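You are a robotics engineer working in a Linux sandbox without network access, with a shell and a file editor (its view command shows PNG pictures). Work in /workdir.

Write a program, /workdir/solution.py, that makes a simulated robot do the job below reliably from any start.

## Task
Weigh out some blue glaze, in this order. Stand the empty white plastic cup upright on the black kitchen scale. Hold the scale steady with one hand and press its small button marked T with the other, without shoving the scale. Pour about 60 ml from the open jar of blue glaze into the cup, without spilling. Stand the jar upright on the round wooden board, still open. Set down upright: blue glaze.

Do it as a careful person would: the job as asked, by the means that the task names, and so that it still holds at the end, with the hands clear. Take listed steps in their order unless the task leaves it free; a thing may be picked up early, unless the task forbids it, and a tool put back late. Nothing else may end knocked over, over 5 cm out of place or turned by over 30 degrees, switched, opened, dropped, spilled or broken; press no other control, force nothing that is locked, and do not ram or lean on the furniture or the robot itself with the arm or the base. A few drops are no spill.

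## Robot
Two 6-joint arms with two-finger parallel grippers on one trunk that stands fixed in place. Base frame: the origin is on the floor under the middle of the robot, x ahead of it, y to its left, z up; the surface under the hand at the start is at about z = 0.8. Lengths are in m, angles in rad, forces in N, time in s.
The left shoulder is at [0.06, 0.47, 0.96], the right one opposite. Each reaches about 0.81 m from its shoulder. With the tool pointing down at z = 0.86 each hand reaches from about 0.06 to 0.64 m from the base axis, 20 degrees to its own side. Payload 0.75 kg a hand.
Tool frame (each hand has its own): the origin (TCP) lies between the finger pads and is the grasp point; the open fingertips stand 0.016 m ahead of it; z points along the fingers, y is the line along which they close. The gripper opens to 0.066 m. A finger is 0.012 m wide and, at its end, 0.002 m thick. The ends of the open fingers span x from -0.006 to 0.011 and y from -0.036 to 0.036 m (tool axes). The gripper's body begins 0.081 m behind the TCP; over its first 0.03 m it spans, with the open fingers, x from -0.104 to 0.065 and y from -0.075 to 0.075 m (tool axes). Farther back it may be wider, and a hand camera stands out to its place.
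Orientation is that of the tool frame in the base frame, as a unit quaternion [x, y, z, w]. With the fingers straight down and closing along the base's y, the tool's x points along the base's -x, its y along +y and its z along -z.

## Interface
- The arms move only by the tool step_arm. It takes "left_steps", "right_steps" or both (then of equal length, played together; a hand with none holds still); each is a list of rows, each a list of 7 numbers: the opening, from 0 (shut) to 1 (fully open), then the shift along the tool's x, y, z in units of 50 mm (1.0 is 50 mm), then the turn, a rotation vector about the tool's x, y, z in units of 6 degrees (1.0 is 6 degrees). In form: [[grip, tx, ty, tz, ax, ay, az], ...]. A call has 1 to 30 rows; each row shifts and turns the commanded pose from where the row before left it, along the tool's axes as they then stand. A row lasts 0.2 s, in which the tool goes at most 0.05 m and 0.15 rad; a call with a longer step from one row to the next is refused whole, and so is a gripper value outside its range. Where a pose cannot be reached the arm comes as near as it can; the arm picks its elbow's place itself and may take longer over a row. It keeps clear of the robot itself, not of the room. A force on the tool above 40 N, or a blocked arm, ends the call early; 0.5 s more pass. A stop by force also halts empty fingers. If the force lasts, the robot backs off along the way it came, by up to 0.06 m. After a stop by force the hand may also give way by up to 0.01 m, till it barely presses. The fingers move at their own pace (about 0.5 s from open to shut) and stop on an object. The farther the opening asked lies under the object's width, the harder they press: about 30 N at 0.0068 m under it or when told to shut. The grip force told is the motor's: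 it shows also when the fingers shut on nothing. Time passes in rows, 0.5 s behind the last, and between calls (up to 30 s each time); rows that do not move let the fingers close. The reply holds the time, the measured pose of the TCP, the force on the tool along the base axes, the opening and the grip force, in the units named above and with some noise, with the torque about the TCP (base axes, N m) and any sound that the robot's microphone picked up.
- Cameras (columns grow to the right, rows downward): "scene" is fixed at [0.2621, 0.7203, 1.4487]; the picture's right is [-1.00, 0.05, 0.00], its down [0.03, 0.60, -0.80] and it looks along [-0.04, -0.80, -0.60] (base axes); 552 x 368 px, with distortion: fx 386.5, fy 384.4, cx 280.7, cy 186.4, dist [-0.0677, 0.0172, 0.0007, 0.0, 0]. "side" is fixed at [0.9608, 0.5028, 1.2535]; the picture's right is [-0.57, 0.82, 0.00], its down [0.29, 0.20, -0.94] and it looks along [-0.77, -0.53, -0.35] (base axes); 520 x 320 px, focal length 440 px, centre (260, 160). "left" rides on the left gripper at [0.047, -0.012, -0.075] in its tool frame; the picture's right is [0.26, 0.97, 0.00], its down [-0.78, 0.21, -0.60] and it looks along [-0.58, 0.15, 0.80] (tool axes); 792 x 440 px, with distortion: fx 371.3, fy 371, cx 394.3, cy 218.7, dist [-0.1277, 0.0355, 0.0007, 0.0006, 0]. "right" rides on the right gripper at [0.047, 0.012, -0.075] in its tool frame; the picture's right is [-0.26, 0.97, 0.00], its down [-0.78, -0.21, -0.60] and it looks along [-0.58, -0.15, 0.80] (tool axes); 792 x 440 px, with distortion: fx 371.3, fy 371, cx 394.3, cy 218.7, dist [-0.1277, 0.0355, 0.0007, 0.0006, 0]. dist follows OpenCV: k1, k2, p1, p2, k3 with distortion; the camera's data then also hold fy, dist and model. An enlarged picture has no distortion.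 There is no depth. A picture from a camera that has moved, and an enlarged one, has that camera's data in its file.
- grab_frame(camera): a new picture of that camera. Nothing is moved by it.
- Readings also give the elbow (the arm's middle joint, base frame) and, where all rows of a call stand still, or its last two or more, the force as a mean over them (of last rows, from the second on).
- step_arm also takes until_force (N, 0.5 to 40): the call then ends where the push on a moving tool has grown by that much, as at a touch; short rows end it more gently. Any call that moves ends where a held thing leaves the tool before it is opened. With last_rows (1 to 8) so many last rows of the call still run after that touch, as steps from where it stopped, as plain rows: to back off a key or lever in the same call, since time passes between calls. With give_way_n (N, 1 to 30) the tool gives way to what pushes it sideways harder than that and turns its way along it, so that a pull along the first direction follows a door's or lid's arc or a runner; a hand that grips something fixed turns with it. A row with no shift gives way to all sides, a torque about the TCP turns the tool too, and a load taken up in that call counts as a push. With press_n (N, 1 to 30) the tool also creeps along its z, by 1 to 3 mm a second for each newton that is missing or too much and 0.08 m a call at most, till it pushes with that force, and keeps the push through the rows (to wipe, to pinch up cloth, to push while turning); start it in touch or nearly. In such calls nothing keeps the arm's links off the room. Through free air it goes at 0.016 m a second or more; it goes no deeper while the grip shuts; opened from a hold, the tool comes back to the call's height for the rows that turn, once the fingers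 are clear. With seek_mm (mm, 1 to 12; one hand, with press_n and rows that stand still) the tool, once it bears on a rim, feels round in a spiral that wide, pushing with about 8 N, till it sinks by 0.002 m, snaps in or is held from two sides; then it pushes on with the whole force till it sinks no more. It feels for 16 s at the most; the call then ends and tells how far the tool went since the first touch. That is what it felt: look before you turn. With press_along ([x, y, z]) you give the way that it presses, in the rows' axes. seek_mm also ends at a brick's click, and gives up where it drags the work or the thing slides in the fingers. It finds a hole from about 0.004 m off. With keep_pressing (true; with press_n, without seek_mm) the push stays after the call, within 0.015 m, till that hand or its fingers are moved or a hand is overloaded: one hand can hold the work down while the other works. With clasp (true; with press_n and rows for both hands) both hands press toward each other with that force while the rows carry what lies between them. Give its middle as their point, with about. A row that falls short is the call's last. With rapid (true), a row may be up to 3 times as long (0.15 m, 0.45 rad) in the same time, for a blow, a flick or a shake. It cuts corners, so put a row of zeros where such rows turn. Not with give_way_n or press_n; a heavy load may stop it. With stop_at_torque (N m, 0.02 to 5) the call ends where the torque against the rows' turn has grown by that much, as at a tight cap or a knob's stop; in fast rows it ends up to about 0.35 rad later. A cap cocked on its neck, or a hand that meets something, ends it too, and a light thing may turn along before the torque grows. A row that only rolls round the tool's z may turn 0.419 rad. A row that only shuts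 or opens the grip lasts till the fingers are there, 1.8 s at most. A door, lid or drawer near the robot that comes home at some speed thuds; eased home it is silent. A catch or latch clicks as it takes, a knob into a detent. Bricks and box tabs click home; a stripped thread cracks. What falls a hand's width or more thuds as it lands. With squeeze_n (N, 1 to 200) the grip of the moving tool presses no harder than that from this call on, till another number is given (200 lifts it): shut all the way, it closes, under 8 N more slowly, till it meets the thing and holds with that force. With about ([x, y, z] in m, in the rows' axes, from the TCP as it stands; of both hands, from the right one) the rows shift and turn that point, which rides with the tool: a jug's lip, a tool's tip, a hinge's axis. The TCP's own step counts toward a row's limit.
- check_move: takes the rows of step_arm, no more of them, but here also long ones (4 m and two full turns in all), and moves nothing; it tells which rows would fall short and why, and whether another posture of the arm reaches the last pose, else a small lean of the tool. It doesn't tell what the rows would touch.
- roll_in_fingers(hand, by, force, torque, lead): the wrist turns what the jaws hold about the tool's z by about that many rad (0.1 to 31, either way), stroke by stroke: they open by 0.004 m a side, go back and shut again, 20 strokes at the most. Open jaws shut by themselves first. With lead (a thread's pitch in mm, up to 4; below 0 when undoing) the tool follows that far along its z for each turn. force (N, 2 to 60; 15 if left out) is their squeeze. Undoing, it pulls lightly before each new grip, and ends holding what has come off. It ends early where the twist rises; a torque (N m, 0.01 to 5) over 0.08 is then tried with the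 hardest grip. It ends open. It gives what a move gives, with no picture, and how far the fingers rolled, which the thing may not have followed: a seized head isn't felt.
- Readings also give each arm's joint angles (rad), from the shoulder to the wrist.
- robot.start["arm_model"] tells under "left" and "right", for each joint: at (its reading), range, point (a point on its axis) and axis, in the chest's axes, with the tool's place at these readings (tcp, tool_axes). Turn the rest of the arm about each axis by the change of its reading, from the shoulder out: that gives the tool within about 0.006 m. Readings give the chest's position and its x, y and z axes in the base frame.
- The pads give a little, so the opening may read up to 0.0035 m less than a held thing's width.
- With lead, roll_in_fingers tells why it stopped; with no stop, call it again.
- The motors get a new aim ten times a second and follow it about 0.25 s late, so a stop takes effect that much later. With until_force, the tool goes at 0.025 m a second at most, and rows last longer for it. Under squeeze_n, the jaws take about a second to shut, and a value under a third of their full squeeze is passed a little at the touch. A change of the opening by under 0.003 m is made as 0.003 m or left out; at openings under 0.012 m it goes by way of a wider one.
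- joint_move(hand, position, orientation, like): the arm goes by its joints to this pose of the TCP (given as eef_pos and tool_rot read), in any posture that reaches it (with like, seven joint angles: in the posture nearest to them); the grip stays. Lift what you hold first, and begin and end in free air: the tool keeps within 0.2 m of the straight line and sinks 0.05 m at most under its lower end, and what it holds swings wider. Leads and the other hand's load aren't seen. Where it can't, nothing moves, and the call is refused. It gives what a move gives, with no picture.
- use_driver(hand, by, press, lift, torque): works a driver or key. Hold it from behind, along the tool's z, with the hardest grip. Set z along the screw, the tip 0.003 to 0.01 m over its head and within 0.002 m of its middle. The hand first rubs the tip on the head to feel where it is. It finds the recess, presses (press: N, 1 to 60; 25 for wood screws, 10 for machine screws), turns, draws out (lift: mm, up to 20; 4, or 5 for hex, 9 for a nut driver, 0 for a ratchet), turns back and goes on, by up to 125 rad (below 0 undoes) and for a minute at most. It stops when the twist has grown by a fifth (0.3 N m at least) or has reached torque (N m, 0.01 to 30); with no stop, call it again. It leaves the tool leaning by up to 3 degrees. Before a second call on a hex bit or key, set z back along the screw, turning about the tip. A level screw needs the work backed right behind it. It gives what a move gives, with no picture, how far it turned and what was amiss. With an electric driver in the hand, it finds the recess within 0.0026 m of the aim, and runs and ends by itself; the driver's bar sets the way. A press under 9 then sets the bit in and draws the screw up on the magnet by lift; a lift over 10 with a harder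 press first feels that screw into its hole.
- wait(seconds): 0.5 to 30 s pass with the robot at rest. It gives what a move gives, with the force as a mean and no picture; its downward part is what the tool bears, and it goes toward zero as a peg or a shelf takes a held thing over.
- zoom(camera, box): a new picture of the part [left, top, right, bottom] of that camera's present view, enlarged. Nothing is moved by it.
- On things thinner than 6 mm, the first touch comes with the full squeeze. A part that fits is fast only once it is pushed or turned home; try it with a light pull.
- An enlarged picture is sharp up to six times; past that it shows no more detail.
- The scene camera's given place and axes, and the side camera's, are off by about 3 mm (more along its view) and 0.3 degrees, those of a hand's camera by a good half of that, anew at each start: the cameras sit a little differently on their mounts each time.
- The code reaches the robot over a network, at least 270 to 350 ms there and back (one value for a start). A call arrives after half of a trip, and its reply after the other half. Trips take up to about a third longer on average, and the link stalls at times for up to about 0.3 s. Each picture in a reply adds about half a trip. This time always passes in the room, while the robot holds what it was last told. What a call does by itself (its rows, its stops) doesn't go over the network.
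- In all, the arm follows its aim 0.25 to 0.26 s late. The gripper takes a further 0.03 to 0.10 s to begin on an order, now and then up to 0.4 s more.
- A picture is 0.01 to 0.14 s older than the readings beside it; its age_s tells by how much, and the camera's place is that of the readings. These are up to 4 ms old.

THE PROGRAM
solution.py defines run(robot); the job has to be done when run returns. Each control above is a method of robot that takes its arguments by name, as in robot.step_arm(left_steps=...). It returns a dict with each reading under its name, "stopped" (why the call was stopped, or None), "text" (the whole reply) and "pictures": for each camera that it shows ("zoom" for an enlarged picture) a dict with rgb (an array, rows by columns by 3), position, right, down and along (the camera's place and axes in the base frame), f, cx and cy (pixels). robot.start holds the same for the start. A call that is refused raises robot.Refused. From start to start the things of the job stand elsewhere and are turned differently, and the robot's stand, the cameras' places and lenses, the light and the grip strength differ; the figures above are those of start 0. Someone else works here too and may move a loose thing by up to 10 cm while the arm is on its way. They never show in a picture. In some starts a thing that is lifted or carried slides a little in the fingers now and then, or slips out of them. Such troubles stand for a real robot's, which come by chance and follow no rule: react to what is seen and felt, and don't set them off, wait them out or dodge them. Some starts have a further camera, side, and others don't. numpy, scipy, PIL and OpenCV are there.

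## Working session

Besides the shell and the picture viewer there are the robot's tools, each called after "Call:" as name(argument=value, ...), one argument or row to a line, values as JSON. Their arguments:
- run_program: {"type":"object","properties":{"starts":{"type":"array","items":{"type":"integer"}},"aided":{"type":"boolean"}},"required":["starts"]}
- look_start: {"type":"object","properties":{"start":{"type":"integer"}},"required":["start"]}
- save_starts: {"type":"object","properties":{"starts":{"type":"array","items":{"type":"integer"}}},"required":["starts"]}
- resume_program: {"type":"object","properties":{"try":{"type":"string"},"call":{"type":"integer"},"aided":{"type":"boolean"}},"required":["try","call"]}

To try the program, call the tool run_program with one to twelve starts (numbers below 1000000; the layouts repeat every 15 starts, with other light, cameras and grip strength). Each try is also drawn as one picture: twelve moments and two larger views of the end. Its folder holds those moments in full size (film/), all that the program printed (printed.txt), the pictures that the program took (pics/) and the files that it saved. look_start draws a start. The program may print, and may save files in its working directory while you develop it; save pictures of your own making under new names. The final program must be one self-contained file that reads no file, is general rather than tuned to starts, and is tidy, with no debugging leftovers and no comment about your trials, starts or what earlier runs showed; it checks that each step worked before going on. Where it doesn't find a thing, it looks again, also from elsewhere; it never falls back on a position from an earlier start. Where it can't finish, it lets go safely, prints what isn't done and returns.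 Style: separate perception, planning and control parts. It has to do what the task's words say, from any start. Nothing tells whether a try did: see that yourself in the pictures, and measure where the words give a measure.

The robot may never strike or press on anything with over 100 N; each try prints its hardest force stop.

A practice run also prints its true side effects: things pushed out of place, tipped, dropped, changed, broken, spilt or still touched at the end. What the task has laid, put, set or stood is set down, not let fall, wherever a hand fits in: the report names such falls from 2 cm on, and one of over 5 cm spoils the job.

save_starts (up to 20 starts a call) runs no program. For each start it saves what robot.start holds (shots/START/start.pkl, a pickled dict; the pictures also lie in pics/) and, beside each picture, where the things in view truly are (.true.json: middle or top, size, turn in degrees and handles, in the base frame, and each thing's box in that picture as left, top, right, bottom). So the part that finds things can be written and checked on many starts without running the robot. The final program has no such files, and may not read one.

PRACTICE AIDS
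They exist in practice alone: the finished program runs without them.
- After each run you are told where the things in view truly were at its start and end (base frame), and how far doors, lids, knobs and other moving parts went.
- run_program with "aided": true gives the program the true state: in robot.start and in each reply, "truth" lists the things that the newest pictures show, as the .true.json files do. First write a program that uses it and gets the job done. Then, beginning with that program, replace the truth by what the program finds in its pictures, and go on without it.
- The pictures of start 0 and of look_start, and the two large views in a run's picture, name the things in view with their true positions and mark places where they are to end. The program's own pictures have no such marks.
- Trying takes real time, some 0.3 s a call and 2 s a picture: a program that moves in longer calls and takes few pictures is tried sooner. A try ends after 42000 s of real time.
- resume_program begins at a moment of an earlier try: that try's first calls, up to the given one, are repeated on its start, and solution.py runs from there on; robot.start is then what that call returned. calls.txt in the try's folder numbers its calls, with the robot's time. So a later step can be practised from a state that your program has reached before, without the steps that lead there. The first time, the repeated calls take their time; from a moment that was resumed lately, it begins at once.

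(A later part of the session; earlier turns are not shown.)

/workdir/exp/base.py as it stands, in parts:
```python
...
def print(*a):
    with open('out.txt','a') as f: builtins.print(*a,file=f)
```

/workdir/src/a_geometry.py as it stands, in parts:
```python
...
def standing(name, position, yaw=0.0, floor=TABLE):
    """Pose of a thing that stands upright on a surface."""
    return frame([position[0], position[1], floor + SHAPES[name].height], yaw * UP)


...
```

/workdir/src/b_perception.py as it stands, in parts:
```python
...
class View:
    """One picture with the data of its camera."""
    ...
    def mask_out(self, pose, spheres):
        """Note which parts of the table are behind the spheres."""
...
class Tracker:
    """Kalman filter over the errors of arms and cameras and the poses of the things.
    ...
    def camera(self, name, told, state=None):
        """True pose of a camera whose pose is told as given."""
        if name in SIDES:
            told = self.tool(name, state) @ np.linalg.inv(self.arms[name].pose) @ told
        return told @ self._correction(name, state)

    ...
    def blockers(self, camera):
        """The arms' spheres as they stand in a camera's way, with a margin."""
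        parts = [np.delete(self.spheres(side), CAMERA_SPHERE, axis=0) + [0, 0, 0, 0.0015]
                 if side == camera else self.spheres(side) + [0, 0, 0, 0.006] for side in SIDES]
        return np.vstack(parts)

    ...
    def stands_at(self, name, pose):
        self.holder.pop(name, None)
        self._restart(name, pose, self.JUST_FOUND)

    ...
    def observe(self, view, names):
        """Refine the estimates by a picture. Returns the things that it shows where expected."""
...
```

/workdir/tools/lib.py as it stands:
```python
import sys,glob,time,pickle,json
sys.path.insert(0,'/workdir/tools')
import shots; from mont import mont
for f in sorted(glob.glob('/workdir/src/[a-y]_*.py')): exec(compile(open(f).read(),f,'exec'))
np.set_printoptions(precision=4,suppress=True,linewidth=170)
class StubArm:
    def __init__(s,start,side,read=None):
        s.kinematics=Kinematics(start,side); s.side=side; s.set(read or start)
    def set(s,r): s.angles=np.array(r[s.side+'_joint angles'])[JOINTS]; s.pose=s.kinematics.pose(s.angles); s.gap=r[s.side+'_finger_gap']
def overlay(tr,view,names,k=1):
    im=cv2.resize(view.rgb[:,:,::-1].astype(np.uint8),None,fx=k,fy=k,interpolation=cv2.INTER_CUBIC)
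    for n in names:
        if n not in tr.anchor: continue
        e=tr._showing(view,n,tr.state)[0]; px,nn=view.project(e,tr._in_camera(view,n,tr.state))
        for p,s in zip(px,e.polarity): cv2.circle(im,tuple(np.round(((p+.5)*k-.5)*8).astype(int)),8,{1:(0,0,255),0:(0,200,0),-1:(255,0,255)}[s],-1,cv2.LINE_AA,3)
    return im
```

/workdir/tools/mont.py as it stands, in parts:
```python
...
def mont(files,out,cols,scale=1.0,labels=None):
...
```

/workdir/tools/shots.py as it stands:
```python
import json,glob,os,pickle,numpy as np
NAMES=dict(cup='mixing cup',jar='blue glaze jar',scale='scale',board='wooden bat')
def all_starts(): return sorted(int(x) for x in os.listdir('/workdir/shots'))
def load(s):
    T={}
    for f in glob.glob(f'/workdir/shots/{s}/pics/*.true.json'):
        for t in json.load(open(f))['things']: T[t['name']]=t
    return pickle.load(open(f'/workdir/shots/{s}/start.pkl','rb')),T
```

```bash
cd /workdir && cat src/b_perception.py
```

```text
# ======================================================================================
# Perception
# ======================================================================================

# Short pieces of a thing's edges in its own frame, running anticlockwise in the picture.
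# polarity: 1 where it is brighter outside, -1 where darker, 0 where either may be;
# blur: how far off the seen edge may lie, in metres.
Edges = namedtuple("Edges", "points tangents polarity blur")


def pick(edges, which):
    return Edges(*(field[which] for field in edges))


def join(parts):
    return Edges(*map(np.concatenate, zip(*parts)))


def trace(loop, spacing, polarity, blur=0.0004):
    """Evenly spaced edge pieces along a closed polygon."""
    sides = np.roll(loop, -1, axis=0) - loop
    lengths = np.linalg.norm(sides, axis=1)
    starts = np.cumsum(lengths) - lengths
    ways = np.arange(spacing / 2, lengths.sum(), spacing)
    index = np.searchsorted(starts, ways, side="right") - 1
    tangents = unit(sides[index])
    points = loop[index] + tangents * (ways - starts[index])[:, None]
    return Edges(points, tangents, np.full(len(ways), polarity), np.full(len(ways), blur))


def silhouette(hull, eye):
    """The points of a convex body that form its outline when seen from the eye."""
    along = unit(hull.mean(0) - eye)
    right = unit(np.cross(along, UP + 1e-3))
    local = (hull - eye) @ np.array([right, np.cross(right, along), along]).T
    flat = (1000 * local[:, :2] / np.maximum(local[:, 2:], 1e-3)).astype(np.float32)
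    return hull[cv2.convexHull(flat, clockwise=False, returnPoints=False)[:, 0]]


def seen_through_mouth(edges, eye, radius):
    share = eye[2] / (eye[2] - edges.points[:, 2:])
    crossings = eye + share * (edges.points - eye)
    return pick(edges, np.linalg.norm(crossings[:, :2], axis=1) < radius)


def facing(edges, eye):
    outward = np.cross(edges.tangents, UP)
    return pick(edges, (outward * unit(eye - edges.points)).sum(1) > 0.2)


def edges_of(name, eye):
    """The edges that a thing shows to an eye, which is given in the thing's frame."""
    shape = SHAPES[name]
    vessel = name in VESSELS
    outline = trace(silhouette(shape.hull, eye), 0.004 if vessel else 0.007, int(not vessel))
    on_floor = outline.points[:, 2] < 0.005 - shape.height
    outline.blur[on_floor] = 0.0015
    if name == "board":
        return outline
    if name == "scale":
        return join([outline, trace(DISPLAY_OUTLINE, 0.003, -1, 0.0002)])
    parts = [pick(outline, outline.points[:, 2] < -0.004)]
    if name == "cup":
        floor = trace(ring(0.029, -0.072), 0.005, 1, 0.002)
        parts += [trace(ring(0.039, 0), 0.003, 0, 0.0006), seen_through_mouth(floor, eye, 0.035)]
    else:
        neck = trace(ring(0.0295, -0.0145), 0.004, 1, 0.0008)
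        parts += [trace(ring(0.032, 0), 0.005, 0), trace(ring(0.0295, 0), 0.004, 1),
                  seen_through_mouth(neck, eye, 0.027),
                  facing(trace(ring(0.0340, -0.0135), 0.004, -1), eye),
                  facing(trace(ring(0.0345, -0.0167), 0.004, 1), eye)]
    return join(parts)


class View:
    """One picture with the data of its camera."""

    def __init__(self, camera, picture):
        self.camera = camera
        self.rgb = np.asarray(picture["rgb"], np.float32)
        self.size = np.array(self.rgb.shape[1::-1])
        self.pose = frame_of(picture["position"], [picture[k] for k in ("right", "down", "along")])
        self.focal = np.array([picture["f"], picture.get("fy", picture["f"])])
        self.centre = np.array([picture["cx"], picture["cy"]])
        self.distortion = np.array(picture.get("dist", np.zeros(5)), float)
        self.free = None
        self._slopes = {}

    def pixels(self, points):
        """Where points of the camera's frame appear."""
        x, y = np.moveaxis(points[..., :2] / np.maximum(points[..., 2:], 1e-3), -1, 0)
        k1, k2, p1, p2, k3 = self.distortion
        r2 = np.minimum(x * x + y * y, 4)
        gain = 1 + r2 * (k1 + r2 * (k2 + r2 * k3))
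        bent = np.stack([x * gain + 2 * p1 * x * y + p2 * (r2 + 2 * x * x),
                         y * gain + 2 * p2 * x * y + p1 * (r2 + 2 * y * y)], axis=-1)
        return bent * self.focal + self.centre

    def project(self, edges, in_camera):
        """Pixels of the edge pieces, and their outward normals in the picture."""
        pixels = self.pixels(carry(in_camera, edges.points))
        ahead = self.pixels(carry(in_camera, edges.points + 1e-4 * edges.tangents))
        return pixels, unit((ahead - pixels)[..., ::-1] * [-1, 1])

    def inside(self, pixels, border=4):
        return ((pixels > border) & (pixels < self.size - 1 - border)).all(-1)

    def mask_out(self, pose, spheres):
        """Note which parts of the table are behind the spheres."""
        grid = np.stack(np.meshgrid(*(np.arange(1.5, n, 4) for n in self.size)), axis=-1)
        matrix = np.c_[np.diag([*self.focal, 0])[:, :2], [*self.centre, 1]]
        flat = cv2.undistortPoints(grid.reshape(-1, 1, 2), matrix, self.distortion)[:, 0]
        rays = np.c_[flat, np.ones(len(flat))] @ pose[:3, :3].T
        ranges = (pose[2, 3] - TABLE) / np.maximum(-rays[:, 2:], 0.1)
        covered = hidden(place(pose), place(pose) + rays * ranges, spheres)
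        self.free = ~covered.reshape(grid.shape[:2])

    def visible(self, pixels):
        cells = np.clip(pixels, 0, self.size - 5).astype(int) // 4
        return self.inside(pixels) & self.free[cells[..., 1], cells[..., 0]]

    def grey(self, name):
        return self.rgb @ np.float32(SHAPES[name].colour)

    def slopes(self, name, blur):
        """Direction of the brightness slope at each pixel: length 1 at clear edges, else less."""
        blur = 0.8 * 1.3 ** round(np.log(max(blur / 0.8, 1)) / np.log(1.3))
        if (name, blur) not in self._slopes:
            smooth = cv2.GaussianBlur(np.log(self.grey(name) + 20), (0, 0), blur)
            slope = np.dstack(np.gradient(smooth)[::-1])
            strength = np.linalg.norm(slope, axis=2, keepdims=True)
            floor = max(SHAPES[name].faintest / (2.5 * blur), np.percentile(strength[::4, ::4], 50))
            self._slopes[name, blur] = slope / np.hypot(strength, floor)
        return self._slopes[name, blur]

    def agreement(self, name, edges, pixels, normals, blur):
        """For each edge piece: near 1 if the picture has such an edge there, 0 if unseen."""
        cells = np.clip(pixels + 0.5, 0, self.size - 1).astype(int)
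        slope = self.slopes(name, blur)[cells[..., 1], cells[..., 0]]
        across = (slope * normals).sum(-1)
        either = 2 * across ** 2 - (slope ** 2).sum(-1)
        signed = either.clip(0) * np.sign(across) * edges.polarity
        return np.where(edges.polarity == 0, either, signed) * self.visible(pixels)

    def nearest_edges(self, name, polarity, pixels, normals, window):
        """Distance along each normal to the picture's edge, and whether there is one."""
        steps = np.arange(-window, window + 0.01, 0.5)
        beside = np.multiply.outer([-1.5, 0, 1.5], normals[:, ::-1] * [1, -1])
        spots = (pixels + beside)[:, :, None] + steps[:, None] * normals[:, None]
        grey = cv2.GaussianBlur(self.grey(name), (0, 0), 0.7)
        profiles = map_coordinates(grey, [spots[..., 1], spots[..., 0]], order=1, mode="nearest")
        profiles = profiles.mean(0)
        slope = np.gradient(profiles, 0.5, axis=1)
        slope = np.where(polarity[:, None] == 0, np.abs(slope), slope * polarity[:, None])
        peaks = np.zeros_like(slope)
        peaks[:, 1:-1] = slope[:, 1:-1] * (slope[:, 1:-1] > np.maximum(slope[:, :-2], slope[:, 2:]))
        best = (np.sqrt(peaks.clip(0)) * np.exp(-0.5 * (steps / window) ** 2)).argmax(1).clip(1)
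        before, peak, after = (slope[np.arange(len(best)), best + k] for k in (-1, 0, 1))
        fine = 0.25 * (after - before) / np.maximum(2 * peak - before - after, 1e-6)
        clear = peaks[np.arange(len(best)), best] > SHAPES[name].faintest * profiles.mean(1) / 5
        return steps[best] + fine.clip(-0.25, 0.25), clear


class Tracker:
    """Kalman filter over the errors of arms and cameras and the poses of the things.

    It is fed by fitting the things' edges to pictures. A held thing rides on its hand.
    """

    JOINT_ERROR = np.array([2.0, 1.2, 1.5, 4.0, 2.5, 3.5]) * DEG
    JOINT_PLAY = np.array([0.12, 0.15, 0.2, 0.3, 0.3, 0.3]) * DEG
    HAND_MOUNT = np.array([0.002] * 3 + [0.2 * DEG] * 3)
    FIXED_MOUNT = np.array([0.003, 0.003, 0.006] + [0.3 * DEG] * 3)
    JUST_FOUND = np.array([0.008, 0.008, 0.0005, 0.002, 0.002, 4 * DEG])
    NUDGED = np.array([0.0006, 0.0006, 0, 0, 0, 0.15 * DEG])
    IN_FINGERS = np.array([0.003, 0.003, 0.004, 5 * DEG, 5 * DEG, 0])
    CONVINCING = {"scale": 0.45, "board": 0.55, "cup": 0.33, "jar": 0.4}

    def __init__(self, arms, fixed_cameras):
        self.arms = arms
        errors = {camera: self.FIXED_MOUNT for camera in fixed_cameras}
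        for side in SIDES:
            errors.update({side: self.HAND_MOUNT, side + " joints": self.JOINT_ERROR,
                           side + " play": self.JOINT_PLAY})
        errors.update({name: np.zeros(6) for name in SHAPES})
        self.part = {key: slice(6 * k, 6 * k + 6) for k, key in enumerate(errors)}
        self.state = np.zeros(6 * len(errors))
        self.covariance = np.diag(np.concatenate(list(errors.values())) ** 2)
        self.anchor, self.holder = {}, {}
        self.last_looked = {side: arms[side].angles for side in SIDES}
        self.random = np.random.default_rng(0)

    # ---- present estimates; a stack of states gives a stack of poses

    def _get(self, key, state):
        return (self.state if state is None else state)[..., self.part[key]]

    def _correction(self, key, state):
        values = self._get(key, state)
        return frame(values[..., :3], values[..., 3:])

    def offsets(self, side, state=None):
        """True joint angles less their readings."""
        return self._get(side + " joints", state) + self._get(side + " play", state)

    def angles(self, side, state=None):
        return self.arms[side].angles + self.offsets(side, state)

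    def tool(self, side, state=None):
        return self.arms[side].kinematics.pose(self.angles(side, state))

    def spheres(self, side):
        return self.arms[side].kinematics.spheres(self.angles(side), self.arms[side].gap)

    def camera(self, name, told, state=None):
        """True pose of a camera whose pose is told as given."""
        if name in SIDES:
            told = self.tool(name, state) @ np.linalg.inv(self.arms[name].pose) @ told
        return told @ self._correction(name, state)

    def thing(self, name, state=None):
        pose = self.anchor[name] @ self._correction(name, state)
        return self.tool(self.holder[name], state) @ pose if name in self.holder else pose

    def in_hand(self, name):
        return self.anchor[name] @ self._correction(name, None)

    def blockers(self, camera):
        """The arms' spheres as they stand in a camera's way, with a margin."""
        parts = [np.delete(self.spheres(side), CAMERA_SPHERE, axis=0) + [0, 0, 0, 0.0015]
                 if side == camera else self.spheres(side) + [0, 0, 0, 0.006] for side in SIDES]
        return np.vstack(parts)

    def unhidden(self, name, eye, points):
        """Which points of a thing are not behind one of the other vessels."""
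        others = [vessel_spheres(other, self.thing(other))
                  for other in VESSELS if other != name and other in self.anchor]
        return ~hidden(eye, points, np.vstack(others + [np.zeros((1, 4))]))

    # ---- changes that are known without looking

    def _restart(self, name, anchor, spread):
        self.anchor[name] = anchor
        part = self.part[name]
        self.state[part] = self.covariance[part, :] = self.covariance[:, part] = 0
        self._loosen(name, spread)

    def _loosen(self, key, spread):
        self.covariance[self.part[key], self.part[key]] += np.diag(np.square(spread))

    def stands_at(self, name, pose):
        self.holder.pop(name, None)
        self._restart(name, pose, self.JUST_FOUND)

    def picked_up(self, name, side):
        self._restart(name, np.linalg.inv(self.tool(side)) @ self.thing(name), self.IN_FINGERS)
        self.holder[name] = side

    def _let_time_pass(self, camera, names):
        """Forget an arm's play as far as it has moved, and let the things have shifted."""
        if camera in SIDES:
            angles, part = self.arms[camera].angles, self.part[camera + " play"]
            kept = np.exp(-0.1 - np.linalg.norm(angles - self.last_looked[camera]) / 0.6)
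            self.last_looked[camera] = angles
            self.state[part] *= kept
            self.covariance[part, :] *= kept
            self.covariance[:, part] *= kept
            self._loosen(camera + " play", self.JOINT_PLAY * np.sqrt(1 - kept ** 2))
        for name in names:
            if name in self.holder:
                self._restart(name, self.in_hand(name), self.IN_FINGERS)
            else:
                self._loosen(name, self.NUDGED)

    # ---- fitting edges to a picture

    def _in_camera(self, view, name, state):
        return np.linalg.inv(self.camera(view.camera, view.pose, state)) @ self.thing(name, state)

    def _showing(self, view, name, state):
        """The edges that the thing should show in the view, their share of all, pixels a metre."""
        in_camera = self._in_camera(view, name, state)
        edges = edges_of(name, place(np.linalg.inv(in_camera)))
        eye = place(self.camera(view.camera, view.pose, state))
        shown = (view.visible(view.pixels(carry(in_camera, edges.points)))
                 & self.unhidden(name, eye, carry(self.thing(name, state), edges.points)))
        return pick(edges, shown), shown.mean(), view.focal[0] / max(in_camera[2, 3], 0.05)

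    def score(self, view, name, state):
        """How well the picture bears out the thing's pose; None if too little of it shows."""
        edges, share, scale = self._showing(view, name, state)
        if share < 0.2:
            return None
        pixels, normals = view.project(edges, self._in_camera(view, name, state))
        return view.agreement(name, edges, pixels, normals, 0.0008 * scale).mean()

    def _align_roughly(self, view, names, state):
        """Sample the plausible states, ever more narrowly, for the one that fits best."""
        values, vectors = np.linalg.eigh(self.covariance)
        root = vectors * np.sqrt(values.clip(0))
        shown = {name: self._showing(view, name, state)[0] for name in names}
        shown = {name: pick(edges, slice(None, None, 2)) for name, edges in shown.items()}
        centres, width = np.zeros((1, len(state))), 1.2
        for count in (5000, 1500, 1000, 600, 600, 600, 600):
            draws = centres[np.arange(count) % len(centres)]
            draws[len(centres):] += width * self.random.normal(size=draws.shape)[len(centres):]
            states = state + draws @ root.T
            spread, total = [], 0
            projected = {name: view.project(edges, self._in_camera(view, name, states))
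                         for name, edges in shown.items() if len(edges.points)}
            if not projected:
                return state
            for pixels, _ in projected.values():
                spread.append(np.median(np.abs(pixels[::len(centres)] - pixels[0]).max(-1)))
            if max(spread) < 2:
                break
            for name, (pixels, normals) in projected.items():
                blur = np.clip(max(spread) / 5, 1.5, 7)
                total = total + view.agreement(name, shown[name], pixels, normals, blur).sum(-1)
            centres, width = draws[np.argsort(-total)[:12]], width * 0.45
        return state + centres[0] @ root.T

    def _fit(self, view, names):
        """State and covariance after the picture, by an iterated robust Kalman update."""
        state, covariance = self._align_roughly(view, names, self.state), self.covariance
        step, identity = 1e-5, np.eye(len(state))
        for window in (6, 4, 3, 2, 2):
            information, pull = np.zeros_like(identity), np.zeros(len(state))
            for name in names:
                edges, _, scale = self._showing(view, name, state)
                if len(edges.points) < 10:
                    continue
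                in_camera = self._in_camera(view, name, np.vstack([state, state + step * identity]))
                pixels, normals = view.project(edges, in_camera[0])
                moved = view.pixels(carry(in_camera[1:], edges.points))
                jacobian = ((moved - pixels) * normals).sum(-1).T / step
                distance, clear = view.nearest_edges(name, edges.polarity, pixels, normals,
                                                     round(window * max(1, scale / 1500)))
                noise = np.hypot(0.4, edges.blur * scale)
                weight = clear / (noise ** 2 + (2 * distance / window) ** 2 * 2) / 6
                information += jacobian.T @ (weight[:, None] * jacobian)
                pull += jacobian.T @ (weight * (distance + jacobian @ (state - self.state)))
            covariance = np.linalg.solve(identity + self.covariance @ information, self.covariance)
            state = self.state + covariance @ pull
        return state, (covariance + covariance.T) / 2

    def observe(self, view, names):
        """Refine the estimates by a picture. Returns the things that it shows where expected."""
        self._let_time_pass(view.camera, names)
        view.mask_out(self.camera(view.camera, view.pose), self.blockers(view.camera))
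        names = [name for name in names if self.score(view, name, self.state) is not None]
        while names:
            state, covariance = self._fit(view, names)
            merit = {name: (self.score(view, name, state) or 0) - self.CONVINCING[name]
                     for name in names}
            worst = min(names, key=merit.get)
            if merit[worst] > 0:
                self.state, self.covariance = state, covariance
                break
            names.remove(worst)
        return names

    # ---- searching

    def _candidates(self, view, name, area, floor):
        """Poses in an area at which the picture looks most like the thing, best first."""
        camera = self.camera(view.camera, view.pose)
        step = 0.005 if name in VESSELS else 0.008
        tile = np.array([[x, y, 0] for x in range(-6, 6) for y in range(-6, 6)]) * step
        middles = itertools.product(*(np.arange(low + 6 * step, high + 6 * step, 12 * step)
                                      for low, high in area.T))
        yaws = np.arange(0, np.pi, 6 * DEG) if name == "scale" else [0.0]
        found = []
        for middle, yaw in itertools.product(middles, yaws):
            in_camera = np.linalg.inv(camera) @ standing(name, middle, yaw, floor)
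            scale = view.focal[0] / max(in_camera[2, 3], 0.05)
            if not view.inside(view.pixels(place(in_camera)), -0.1 * scale):
                continue
            edges = edges_of(name, place(np.linalg.inv(in_camera)))
            if name == "scale":
                edges = pick(edges, np.flatnonzero(edges.polarity > 0)[::2])
            points = carry(in_camera, edges.points) + (tile @ camera[:3, :3])[:, None]
            pixels, normals = view.pixels(points), view.project(edges, in_camera)[1]
            total = view.agreement(name, edges, pixels, normals, 0.45 * step * scale).sum(-1)
            merit = total / (0.75 * view.visible(pixels).sum(-1) + 0.25 * len(edges.points))
            found.append((merit.max(), middle + tile[merit.argmax(), :2], yaw))
        best = []
        for _, position, yaw in sorted(found, key=lambda entry: -entry[0]):
            if all(np.linalg.norm(position - other) > 0.015 for other, _ in best):
                best.append((position, yaw))
        ends = (0, np.pi) if name == "scale" else (0,)
        return [standing(name, position, yaw + end, floor)
                for position, yaw in best[:4] for end in ends]

    def search(self, view, name, area, floor=TABLE):
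        """Find a standing thing anywhere in an area. Returns whether it was found."""
        view.mask_out(self.camera(view.camera, view.pose), self.blockers(view.camera))
        before = self.state, self.covariance, self.anchor
        best, best_score = before, self.CONVINCING[name]
        for pose in self._candidates(view, name, area, floor):
            self.state, self.covariance, self.anchor = (item.copy() for item in before)
            self.stands_at(name, pose)
            state, covariance = self._fit(view, [name])
            score = self.score(view, name, state) or 0
            if score > best_score and self._has_room(name, pose):
                best, best_score = (state, covariance, self.anchor), score
        self.state, self.covariance, self.anchor = best
        return best is not before

    def _has_room(self, name, pose):
        """One vessel is not to be taken for the other."""
        return name not in VESSELS or all(
            np.linalg.norm(place(self.thing(other) - pose)[:2]) > 0.06
            for other in VESSELS if other != name and other in self.anchor and other not in self.holder)
```

```bash
cd /workdir && cat lib.py shots.py tdet.py; cat /tmp/t3.py
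```

```text
exec(open('/workdir/tools/lib.py').read())
import re
lab={'011':dict(d33='0',e46='0',d52='3',e52='5',d54='11',e54='14',d56='20',e56='23',d58='29',e58='32',d60='39',e60='42',d62='49',e62='53',d64='59',e64='62',d66='67',e66='71',d68='76',e68='80',d70='85',e70='88',dend='89'),
'012':dict(w0='204',w1='18',d54='21',d56='30',d58='40',d60='50',d62='59',d64='69',w2='70',w3='0',w4='152'),'013':dict(holds0='673',holds1='750')}
out=[]
for run,L in lab.items():
    D=pickle.load(open(f'runs/{run}_start2/log.pkl','rb')); arms={h:StubArm(D['start'],h) for h in SIDES}; tr=Tracker(arms,['scene','side'])
    tr.state[tr.part['left joints']]=np.radians([-1.8,-1.3,1.3,5.4,-.6,2.3]); tr.state[tr.part['right joints']]=np.radians([1.5,.4,-1.4,-3.5,1.6,.3])
    for h in SIDES: tr.covariance[tr.part[h+' joints'],tr.part[h+' joints']]*=.02
    tr.stands_at('scale',standing('scale',[.373,-.032],-91*DEG))
    for l in D['log']:
        if l['tag'] not in L: continue
        for a in arms.values(): a.set(l['read'])
        v=View(l['cam'],l['pic']); ok=tr.observe(v,['scale'])
        x,y=np.meshgrid((np.arange(256)-127.5)/4000,-(np.arange(112)-55.5)/4000)
        px=v.pixels(carry(tr._in_camera(v,'scale',tr.state),np.c_[x.ravel(),y.ravel(),0*x.ravel()]+DISPLAY)).reshape(112,256,2).astype(np.float32)
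        im=cv2.remap(v.grey('scale'),px[...,0],px[...,1],cv2.INTER_LINEAR); out.append((L[l['tag']],im)); print(l['tag'],ok,round(tr.score(v,'scale',tr.state),2),end='; ')
pickle.dump(out,open('/tmp/digits.pkl','wb'))
mont([cv2.cvtColor(i.astype(np.uint8),cv2.COLOR_GRAY2BGR) for t,i in out],'view/a.png',6,1.2,[t for t,i in out])cat: lib.py: No such file or directory
cat: shots.py: No such file or directory
cat: tdet.py: No such file or directory
```

```bash
cd /workdir && ls tools exp runs view | head -120; cat tools/lib.py tools/shots.py tools/tdet.py tools/lm.py
```

```text
exp:
base.py
base2.py
e1.py
e2.py
e3.py
e4.py
e5.py
e6.py
e7.py
e8.py
e9.py

runs:
002_start0
003_start2
003_start9
004_start2
004_start8
004_start9
005_start2
006_start2
007_start2
008_start2
009_start2
010_start2
011_start2
012_start2
013_start2
014_start2

tools:
calfit.py
geo.py
lib.py
lm.py
mont.py
shots.py
tdet.py
truths.py

view:
a.png
b.png
import sys,glob,time,pickle,json
sys.path.insert(0,'/workdir/tools')
import shots; from mont import mont
for f in sorted(glob.glob('/workdir/src/[a-y]_*.py')): exec(compile(open(f).read(),f,'exec'))
np.set_printoptions(precision=4,suppress=True,linewidth=170)
class StubArm:
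    def __init__(s,start,side,read=None):
        s.kinematics=Kinematics(start,side); s.side=side; s.set(read or start)
    def set(s,r): s.angles=np.array(r[s.side+'_joint angles'])[JOINTS]; s.pose=s.kinematics.pose(s.angles); s.gap=r[s.side+'_finger_gap']
def overlay(tr,view,names,k=1):
    im=cv2.resize(view.rgb[:,:,::-1].astype(np.uint8),None,fx=k,fy=k,interpolation=cv2.INTER_CUBIC)
    for n in names:
        if n not in tr.anchor: continue
        e=tr._showing(view,n,tr.state)[0]; px,nn=view.project(e,tr._in_camera(view,n,tr.state))
        for p,s in zip(px,e.polarity): cv2.circle(im,tuple(np.round(((p+.5)*k-.5)*8).astype(int)),8,{1:(0,0,255),0:(0,200,0),-1:(255,0,255)}[s],-1,cv2.LINE_AA,3)
    return im
import json,glob,os,pickle,numpy as np
NAMES=dict(cup='mixing cup',jar='blue glaze jar',scale='scale',board='wooden bat')
def all_starts(): return sorted(int(x) for x in os.listdir('/workdir/shots'))
def load(s):
    T={}
    for f in glob.glob(f'/workdir/shots/{s}/pics/*.true.json'):
        for t in json.load(open(f))['things']: T[t['name']]=t
    return pickle.load(open(f'/workdir/shots/{s}/start.pkl','rb')),T
import os; os.environ['OMP_NUM_THREADS']=os.environ['OPENBLAS_NUM_THREADS']='1'
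exec(open('/workdir/tools/lib.py').read()); cv2.setNumThreads(1)
from multiprocessing import Pool
cam=sys.argv[1]
def one(s):
    st,T=shots.load(s); arms={h:StubArm(st,h) for h in SIDES}; tr=Tracker(arms,['scene','side']); v=View(cam,st['pictures'][cam]); out={}
    for n in ('scale','board','jar','cup'):
        t=T.get(shots.NAMES[n]); log=[]; sc=tr.score
        def rec(view,name,state):
            r=sc(view,name,state); P=tr.thing(name,state); e=np.linalg.norm(place(P)[:2]-t['centre'][:2]); ye=(np.degrees(np.arctan2(P[1,0],P[0,0]))-t['yaw']+180)%360-180 if n=='scale' else 0
            log.append((r or 0,e,ye)); return r
        tr.score=rec; ok=tr.search(v,n,WORK_AREA); tr.score=sc
        good=[l for l in log if l[1]<.02 and abs(l[2])<5]; flip=[l for l in log if l[1]<.02 and abs(l[2])>170]; bad=[l for l in log if l[1]>.03]
        out[n]=(max(good)[0] if good else -1,max(good)[1] if good else -1,max(bad)[0] if bad else 0,max(flip)[0] if flip else 0)
    return s,out
S=shots.all_starts()[:int(sys.argv[2])] if len(sys.argv)>2 else shots.all_starts()
R=Pool(2).map(one,S)
for n in SHAPES:
    A=np.array([o[n] for s,o in R]); print(n,'true',np.percentile(A[:,0],[0,5,25,50,100]).round(2),'err',np.percentile(A[:,1],[50,100]).round(4),'false',np.percentile(A[:,2],[50,90,100]).round(2))
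    print('   weak',[(s,*np.round([o[n][0],o[n][2],o[n][3]],2).tolist()) for s,o in R if o[n][0]<max(o[n][2]+.12,o[n][3]+.08,Tracker.CONVINCING[n]+.05)])
import sys,pickle,re; sys.path.insert(0,'tools'); from mont import mont
run,pat,cols,sc=sys.argv[1:5]
L=[l for l in pickle.load(open(f'runs/{run}/log.pkl','rb'))['log'] if re.fullmatch(pat,l['tag'])]
mont([l['pic']['rgb'][:,:,::-1].copy() for l in L],sys.argv[5] if len(sys.argv)>5 else 'view/a.png',int(cols),float(sc),[l['tag']+' '+str(l['read']['time_s']) for l in L])
```

```bash
cd /workdir && cat exp/base.py exp/base2.py; cat exp/e7.py 2>/dev/null | head -120
```

```text
import numpy as np, json, pickle, cv2, time
from scipy.spatial.transform import Rotation as Rot
np.set_printoptions(precision=4,suppress=True,linewidth=160)
def rv(v): return Rot.from_rotvec(v).as_matrix()
def lg(R): return Rot.from_matrix(R).as_rotvec()
DOWN=np.diag([-1.,1,-1])
def Rz(d): return rv([0,0,np.radians(d)])
def Rx(d): return rv([np.radians(d),0,0])
def Ry(d): return rv([0,np.radians(d),0])
class Kin:
    def __init__(s,start,hand):
        m=start['arm_model'][hand]; ix=[0,1,3,4,5,6]
        C=np.array(start['chest axes']).T; o=np.array(start['chest position'])
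        s.ix=ix; s.q0=np.array(m['at'])[ix]; s.lim=np.array(m['range'])[ix]
        s.pt=np.array(m['point'])[ix]@C.T+o; s.ax=np.array(m['axis'])[ix]@C.T
        s.ax/=np.linalg.norm(s.ax,axis=1)[:,None]
        s.p0=C@np.array(m['tcp'])+o; s.R0=Rot.from_matrix(C@np.array(m['tool_axes']).T).as_matrix()
    def fk(s,q,full=False):
        R=np.eye(3); t=np.zeros(3); P=[];A=[]
        for a,p,d in zip(s.ax,s.pt,q-s.q0):
            P.append(R@p+t);A.append(R@a)
            Q=rv(a*d); t=R@(p-Q@p)+t; R=R@Q
        p=R@s.p0+t
        if full: return p,R@s.R0,np.array(P),np.array(A)
        return p,R@s.R0
    def jac(s,q):
        p,R,P,A=s.fk(q,True)
        return np.vstack([np.cross(A,p-P).T,A.T])
    def ik(s,p,R,q):
        q=np.array(q,float)
        for i in range(60):
            pp,RR=s.fk(q); e=np.r_[p-pp,lg(R@RR.T)*.3]
            if np.linalg.norm(e)<1e-5: break
            J=s.jac(q); J[3:]*=.3
            dq=J.T@np.linalg.solve(J@J.T+1e-4*np.eye(6),e)
            q=np.clip(q+dq*min(1,.4/np.abs(dq).max()),s.lim[:,0],s.lim[:,1])
        return q,np.linalg.norm(e)
class Bot:
    def __init__(s,robot):
        s.robot=robot; s.r=robot.start; s.grip={'left':1.,'right':1.}; s.log=[]; s.truth={}
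        for h in s.grip:
            g=s.r[h+'_finger_gap']; s.grip[h]=1. if g>.064 else (0. if s.r[h+'_finger_force']>5 else g/.066)
        s.note(s.r); s.n=0
    def note(s,r):
        if 'left_eef_pos' in r: s.r=r
        for t in r.get('truth',[]): s.truth[t['name']]=t
    def pose(s,h): return np.array(s.r[h+'_eef_pos']),Rot.from_quat(s.r[h+'_tool_rot']).as_matrix()
    def q(s,h): return np.array(s.r[h+'_joint angles'])[[0,1,3,4,5,6]]
    def rows(s,h,p,R,n,grip=None,ease=True):
        p0,R0=s.pose(h); w=lg(R0.T@R); g=s.grip[h] if grip is None else grip
        u=np.linspace(0,1,n+1)
        if ease and n>3: u=.5*u+.5*(3*u*u-2*u**3)
        out=[]
        for a,b in zip(u[:-1],u[1:]):
            Ra=R0@rv(w*a)
            out.append([float(g),*(Ra.T@(p-p0)*(b-a)/.05).tolist(),*(np.degrees(w*(b-a))/6).tolist()])
        return out
    def move(s,goals,v=.03,w=.1,hold=0,show=True,**kw):
        n=1
        for h,g in goals.items():
            p0,R0=s.pose(h); n=max(n,int(np.ceil(np.linalg.norm(g[0]-p0)/v)),int(np.ceil(np.linalg.norm(lg(R0.T@g[1]))/w)))
        rows={}
        for h,g in goals.items():
            if len(g)>2: s.grip[h]=g[2]
            rows[h]=s.rows(h,np.array(g[0]),g[1],n)+[[s.grip[h],0,0,0,0,0,0]]*hold
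        n+=hold
        for k in range(0,n,30):
            r=s.robot.step_arm(**{h+'_steps':x[k:k+30] for h,x in rows.items()},**kw); s.note(r)
            if r['stopped']: print('STOP',r['stopped']); break
        if show:
          for h,g in goals.items():
            p,R=s.pose(h); print(f"t={s.r['time_s']} {h} err mm",np.round((p-g[0])*1000,1),'deg',np.round(np.degrees(lg(R@g[1].T)),1),'F',s.r[h+'_wrist_force'],'gap',s.r[h+'_finger_gap'],s.r[h+'_finger_force'],'q',s.q(h))
        return r
    def shut(s,h,g,**kw):
        s.grip[h]=g; r=s.robot.step_arm(**{h+'_steps':[[g,0,0,0,0,0,0]]},**kw); s.note(r); print('grip',h,g,r[h+'_finger_gap'],r[h+'_finger_force'],r['stopped']); return r
    def pic(s,cam,box=None,tag=''):
        r=s.robot.grab_frame(camera=cam) if box is None else s.robot.zoom(camera=cam,box=[int(x) for x in box]); s.note(r)
        c=r['pictures'][cam if box is None else 'zoom']; s.n+=1
        s.log.append(dict(cam=cam,box=box,tag=tag,pic=c,read={k:v for k,v in s.r.items() if k not in('pictures','text')},truth=dict(s.truth)))
        return c
    def save(s):
        pickle.dump(dict(log=s.log,start={k:v for k,v in s.robot.start.items()}),open('log.pkl','wb'))
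def proj(c,P):
    P=np.atleast_2d(P)-c['position']
    x=P@c['right']/(P@c['along']); y=P@c['down']/(P@c['along'])
    d=c.get('dist')
    if d is not None:
        r2=x*x+y*y; k=1+d[0]*r2+d[1]*r2*r2+d[4]*r2**3
        x,y=x*k+2*d[2]*x*y+d[3]*(r2+2*x*x), y*k+d[2]*(r2+2*y*y)+2*d[3]*x*y
    return np.c_[c['f']*x+c['cx'],c.get('fy',c['f'])*y+c['cy']]
import builtins
def print(*a):
    with open('out.txt','a') as f: builtins.print(*a,file=f)
class Bot2(Bot):
    def __init__(s,robot,dq):
        s.trace=[]; Bot.__init__(s,robot); s.K={h:Kin(robot.start,h) for h in dq}; s.dq={h:np.radians(dq[h]) for h in dq}
        s.cmd={h:Bot.pose(s,h) for h in dq}
    def true(s,h):
        p,R=s.pose(h); K=s.K[h]; q=s.q(h); p0,R0=K.fk(q); p1,R1=K.fk(q+s.dq[h]); return p+p1-p0,R1
    def toread(s,h,p,R,q):
        K=s.K[h]; q,e=K.ik(p,R,q)
        if e>.002: print('IK miss',h,e)
        return (*K.fk(q-s.dq[h]),q)
    def send(s,rows,**kw):
        n=len(list(rows.values())[0])
        for k in range(0,n,30):
            r=s.robot.step_arm(**{h+'_steps':x[k:k+30] for h,x in rows.items()},**kw); s.note(r)
            for h,x in rows.items():
                p,R=s.cmd[h]
                for w in x[k:k+30]: p=p+R@np.array(w[1:4])*.05; R=R@rv(np.radians(6)*np.array(w[4:]))
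                s.cmd[h]=p,R
            s.trace.append(dict(cmd=dict(s.cmd),hands=list(rows),kw=kw,read={k:v for k,v in r.items() if k not in('pictures','truth')}))
            extra=[l for l in r['text'].split('\n') if not l.startswith(('left','right','chest','time_s'))]
            if extra: print('   TEXT',extra)
            if r['stopped']: print('STOP',r['stopped']); break
        return r
    def path(s,h,poses,hold=0,**kw):
        p0,R0=s.pose(h); q=s.q(h)+s.dq[h]; rows=[]
        for P,R in poses:
            p1,R1,q=s.toread(h,P,R,q); rows.append([s.grip[h],*(R0.T@(p1-p0)/.05).tolist(),*(np.degrees(lg(R0.T@R1))/6).tolist()]); p0,R0=p1,R1
        r=s.send({h:rows+[[s.grip[h],0,0,0,0,0,0]]*hold},**kw); p,Rt=s.true(h)
        print(f"t={s.r['time_s']} {h} err",np.round((p-P)*1000,1),np.round(np.degrees(lg(Rt@R.T)),1),'F',s.r[h+'_wrist_force'],'gap',s.r[h+'_finger_gap'],s.r[h+'_finger_force'])
        return r
    def go(s,h,p,R,v=.03,w=.1,grip=None,fix=0,**kw):
        if grip is not None: s.grip[h]=grip
        for i in range(1+fix):
            p0,R0=s.true(h); d=lg(R0.T@R); n=max(1,int(np.ceil(np.linalg.norm(p-p0)/v)),int(np.ceil(np.linalg.norm(d)/w)))
            if i and np.linalg.norm(p-p0)<.0015: break
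            r=s.path(h,[(p0+(p-p0)*u,R0@rv(d*u)) for u in np.linspace(0,1,n+1)[1:]],**kw)
        return r
    def look(s,cam,P,half=.08,tag=''):
        c=s.robot.start['pictures'][cam]; uv=proj(c,P)[0]; k=half*c['f']/np.linalg.norm(P-c['position']); H,W=c['rgb'].shape[:2]
        return s.pic(cam,[max(0,uv[0]-k*1.5),max(0,uv[1]-k),min(W,uv[0]+k*1.5),min(H,uv[1]+k)],tag)
    def show(s,*names):
        for n in names: print('   TRUTH',s.truth.get(n))
    def save(s):
        pickle.dump(dict(log=s.log,trace=s.trace,start={k:v for k,v in s.robot.start.items()}),open('log.pkl','wb'))
def pinch(d,lean=0,out=0):
    """tool y along horizontal d, leaning about it"""
    z=np.array([0,0,-1.]); R=np.c_[np.cross(d,z),d,z]; return R@Rx(out)@Ry(lean)
def az(a): return np.array([np.cos(np.radians(a)),np.sin(np.radians(a)),0])
UP=np.array([0,0,1.])
DQ2=dict(left=[-1.8,-1.3,1.3,5.4,-.6,2.3],right=[1.5,.4,-1.4,-3.5,1.6,.3])
def run(robot):
    b=Bot2(robot,DQ2); T=b.truth
    def C(n): b.pic('scene'); return np.array(T[n].get('centre',T[n].get('top')))
    def disp(): return np.array(T['scale']['centre'])+Rz(T['scale']['yaw'])@np.array([0,-.087,.009])
    def park():
        R=Rx(-35)@Rz(-90)@DOWN; look=np.array([-.45,.12,.88]); cam=disp()+np.array([.03,.25,.29]); v=disp()+[.06,0,.02]-cam; v/=np.linalg.norm(v)
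        R=Rot.align_vectors([v],[R@look])[0].as_matrix()@R
        b.go('left',cam-R@np.array([.047,-.012,-.075]),R,grip=1.)
    def zoom(P,k,tag):
        p,R=b.true('left'); p0,R0=b.pose('left'); c=dict(robot.start['pictures']['left'])
        for key,v in(('right',[.26,.97,0]),('down',[-.78,.21,-.6]),('along',[-.58,.15,.8])): c[key]=R@v
        c['position']=p+R@[.047,-.012,-.075]
        uv=proj(c,P)[0]; b.pic('left',np.clip([uv[0]-k*1.8,uv[1]-k,uv[0]+k*1.8,uv[1]+k],0,[792,440,792,440]),tag)
    park()
    h='right'; d=az(160); jar=C('blue glaze jar'); R=rv(np.cross(UP,d)*np.radians(12))@pinch(d,0)
    g=np.array([*jar[:2],.883])-d*.0305-R[:,0]*.005
    b.go(h,g+UP*.06,R,fix=1,grip=.4); b.go(h,g+UP*.03,R,fix=1); b.go(h,g,R,v=.01,fix=2)
    b.shut(h,0,squeeze_n=5); b.shut(h,0,squeeze_n=200)
    def weigh(tag):
        g2=g+C('scale pan')-[*jar[:2],.8]-[.02,0,0]
        b.go(h,g2+UP*.04,R,v=.012,fix=1); b.go(h,g2,R,v=.005,fix=2); b.shut(h,.2); b.shut(h,.3); b.robot.wait(seconds=2); zoom(disp(),36,tag)
        b.shut(h,0,squeeze_n=5); b.shut(h,0,squeeze_n=200); b.go(h,g2+UP*.05,R,v=.01,fix=1); b.go(h,g+UP*.125,R,v=.012)
    b.go(h,g+UP*.06,R,v=.01,fix=1); weigh('w0')
    def cupmove(src,dst):
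        dd=az(120); RR=rv(np.cross(UP,dd)*np.radians(6))@pinch(dd); o=UP*.074+dd*.0385-RR[:,0]*.003
        b.go('left',src+o+UP*.06,RR,fix=1,grip=.5); b.go('left',src+o+UP*.03,RR,fix=1); b.go('left',src+o,RR,v=.01,fix=2); b.shut('left',0,squeeze_n=12)
        b.go('left',src+o+UP*.06,RR,v=.01,fix=1); b.go('left',dst+o+UP*.04,RR,v=.015,fix=1); b.go('left',dst+o,RR,v=.005,fix=2); b.shut('left',.4); b.go('left',dst+o-RR[:,2]*.08,RR,v=.015,fix=1); park()
    c0=C('mixing cup'); c0[2]=.8; cupmove(c0,C('scale pan')); zoom(disp(),36,'w1')
    cup=C('mixing cup'); lip0=np.array([*jar[:2],.883])+d*.0305; ax=np.cross(UP,d)
    def at(th,lip): Q=rv(ax*np.radians(th)); return lip+Q@(g-lip0),Q@R
    def lipat(th): return np.array([*cup[:2],.893+np.interp(th,[0,30,45,60,80],[.105,.075,.052,.038,.03])])-d*.008
    b.go(h,*at(0,lipat(0)-d*0+np.array([-.03,-.03,0])),v=.015)
    b.path(h,[at(t,lipat(t)+np.array([-.03,-.03,0])*(1-t/44)) for t in np.linspace(0,44,23)[1:]]); zoom(cup,90,'c44')
    for seq in STYLE:
        b.path(h,[at(t,lipat(t)) for t in seq]); th=int(seq[-1])
        zoom(cup+UP*.04,70,'c%d'%th); zoom(disp(),36,'d%d'%th)
    b.path(h,[at(t,lipat(t)+UP*.025) for t in np.linspace(th,40,10)[1:]]); b.path(h,[at(t,lipat(t)+UP*.025+np.array([-.03,-.03,0])*(1-t/40)) for t in np.linspace(40,0,16)[1:]])
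    b.go(h,g+UP*.125,R,v=.012); zoom(disp(),36,'w2'); zoom(cup,90,'cend'); b.look('scene',cup,.13,'cscene'); b.show('mixing cup')
    c1=C('mixing cup'); c1[2]=.818; cupmove(c1,c0); zoom(disp(),36,'w3'); zoom(cup-UP*.03,90,'cpan'); weigh('w4')
    b.save()
```

```bash
cd /workdir && cat > /tmp/t4.py <<'E'
exec(open('/workdir/tools/lib.py').read())
D=pickle.load(open(f'runs/011_start2/log.pkl','rb')); arms={h:StubArm(D['start'],h) for h in SIDES}; tr=Tracker(arms,['scene','side'])
tr.state[tr.part['left joints']]=np.radians([-1.8,-1.3,1.3,5.4,-.6,2.3]); tr.state[tr.part['right joints']]=np.radians([1.5,.4,-1.4,-3.5,1.6,.3])
for h in SIDES: tr.covariance[tr.part[h+' joints'],tr.part[h+' joints']]*=.02
tr.stands_at('scale',standing('scale',[.373,-.032],-91*DEG))
print([l['tag'] for l in D['log']])
ims=[]
for l in D['log']:
    if l['tag'] not in('d33','d60','c60'): continue
    for a in arms.values(): a.set(l['read'])
    print({k:v for k,v in l['pic'].items() if k!='rgb'},l['box'],l['pic']['rgb'].shape,l['truth']['scale'])
    v=View(l['cam'],l['pic']); v.mask_out(tr.camera(v.camera,v.pose),tr.blockers(v.camera)); ims.append(overlay(tr,v,['scale']))
    ok=tr.observe(v,['scale']); ims.append(overlay(tr,v,['scale']))
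mont(ims,'view/a.png',2,.8,['']*len(ims))
E
python3 /tmp/t4.py
```

```text
['', '', '', '', '', '', '', '', '', '', '', '', '', 'full', '', '', '', '', '', 'd33', 'c33', 'e33', 'r33', 'd36', 'c36', 'e36', 'r36', 'd39', 'c39', 'e39', 'r39', 'd42', 'c42', 'e42', 'r42', 'd44', 'c44', 'e44', 'r44', 'd46', 'c46', 'e46', 'r46', 'd48', 'c48', 'e48', 'r48', 'd50', 'c50', 'e50', 'r50', 'd52', 'c52', 'e52', 'r52', 'd54', 'c54', 'e54', 'r54', 'd56', 'c56', 'e56', 'r56', 'd58', 'c58', 'e58', 'r58', 'd60', 'c60', 'e60', 'r60', 'd62', 'c62', 'e62', 'r62', 'd64', 'c64', 'e64', 'r64', 'd66', 'c66', 'e66', 'r66', 'd68', 'c68', 'e68', 'r68', 'd70', 'c70', 'e70', 'r70', 'dend', 'cend']
{'position': array([0.2711, 0.2398, 1.0926]), 'right': array([ 0.9882,  0.139 , -0.0631]), 'down': array([ 0.1356, -0.6106,  0.7802]), 'along': array([ 0.0699, -0.7797, -0.6222]), 'f': 2231.0, 'cx': 367.2, 'cy': 595.3, 'age_s': 0.123} [np.float64(334.8373991016473), np.float64(121.2708379339389), np.float64(464.4373991016473), np.float64(193.2708379339389)] (441, 792, 3) {'name': 'scale', 'centre': [0.373, -0.032, 0.809], 'size': [0.17, 0.22, 0.018], 'yaw': -91.0, 'tilt': 0, 'foot_top_z': [0.8, 0.818]}
{'position': array([0.2708, 0.2403, 1.0949]), 'right': array([ 0.9886,  0.138 , -0.0591]), 'down': array([ 0.1317, -0.6077,  0.7832]), 'along': array([ 0.0722, -0.782 , -0.619 ]), 'f': 2231.0, 'cx': 367.2, 'cy': 595.3, 'age_s': 0.119} [np.float64(334.8373991016473), np.float64(121.2708379339389), np.float64(464.4373991016473), np.float64(193.2708379339389)] (441, 792, 3) {'name': 'scale', 'centre': [0.373, -0.032, 0.809], 'size': [0.17, 0.22, 0.018], 'yaw': -91.0, 'tilt': 0, 'foot_top_z': [0.8, 0.818]}
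{'position': array([0.2708, 0.2403, 1.0949]), 'right': array([ 0.9886,  0.138 , -0.0591]), 'down': array([ 0.1317, -0.6077,  0.7832]), 'along': array([ 0.0722, -0.782 , -0.619 ]), 'f': 846.2, 'cx': 142.5, 'cy': 143.2, 'age_s': 0.119} [np.float64(334.25865652831175), np.float64(160.85974641851055), np.float64(658.2586565283118), np.float64(340.85974641851055)] (441, 792, 3) {'name': 'scale', 'centre': [0.373, -0.032, 0.809], 'size': [0.17, 0.22, 0.018], 'yaw': -91.0, 'tilt': 0, 'foot_top_z': [0.8, 0.818]}
```

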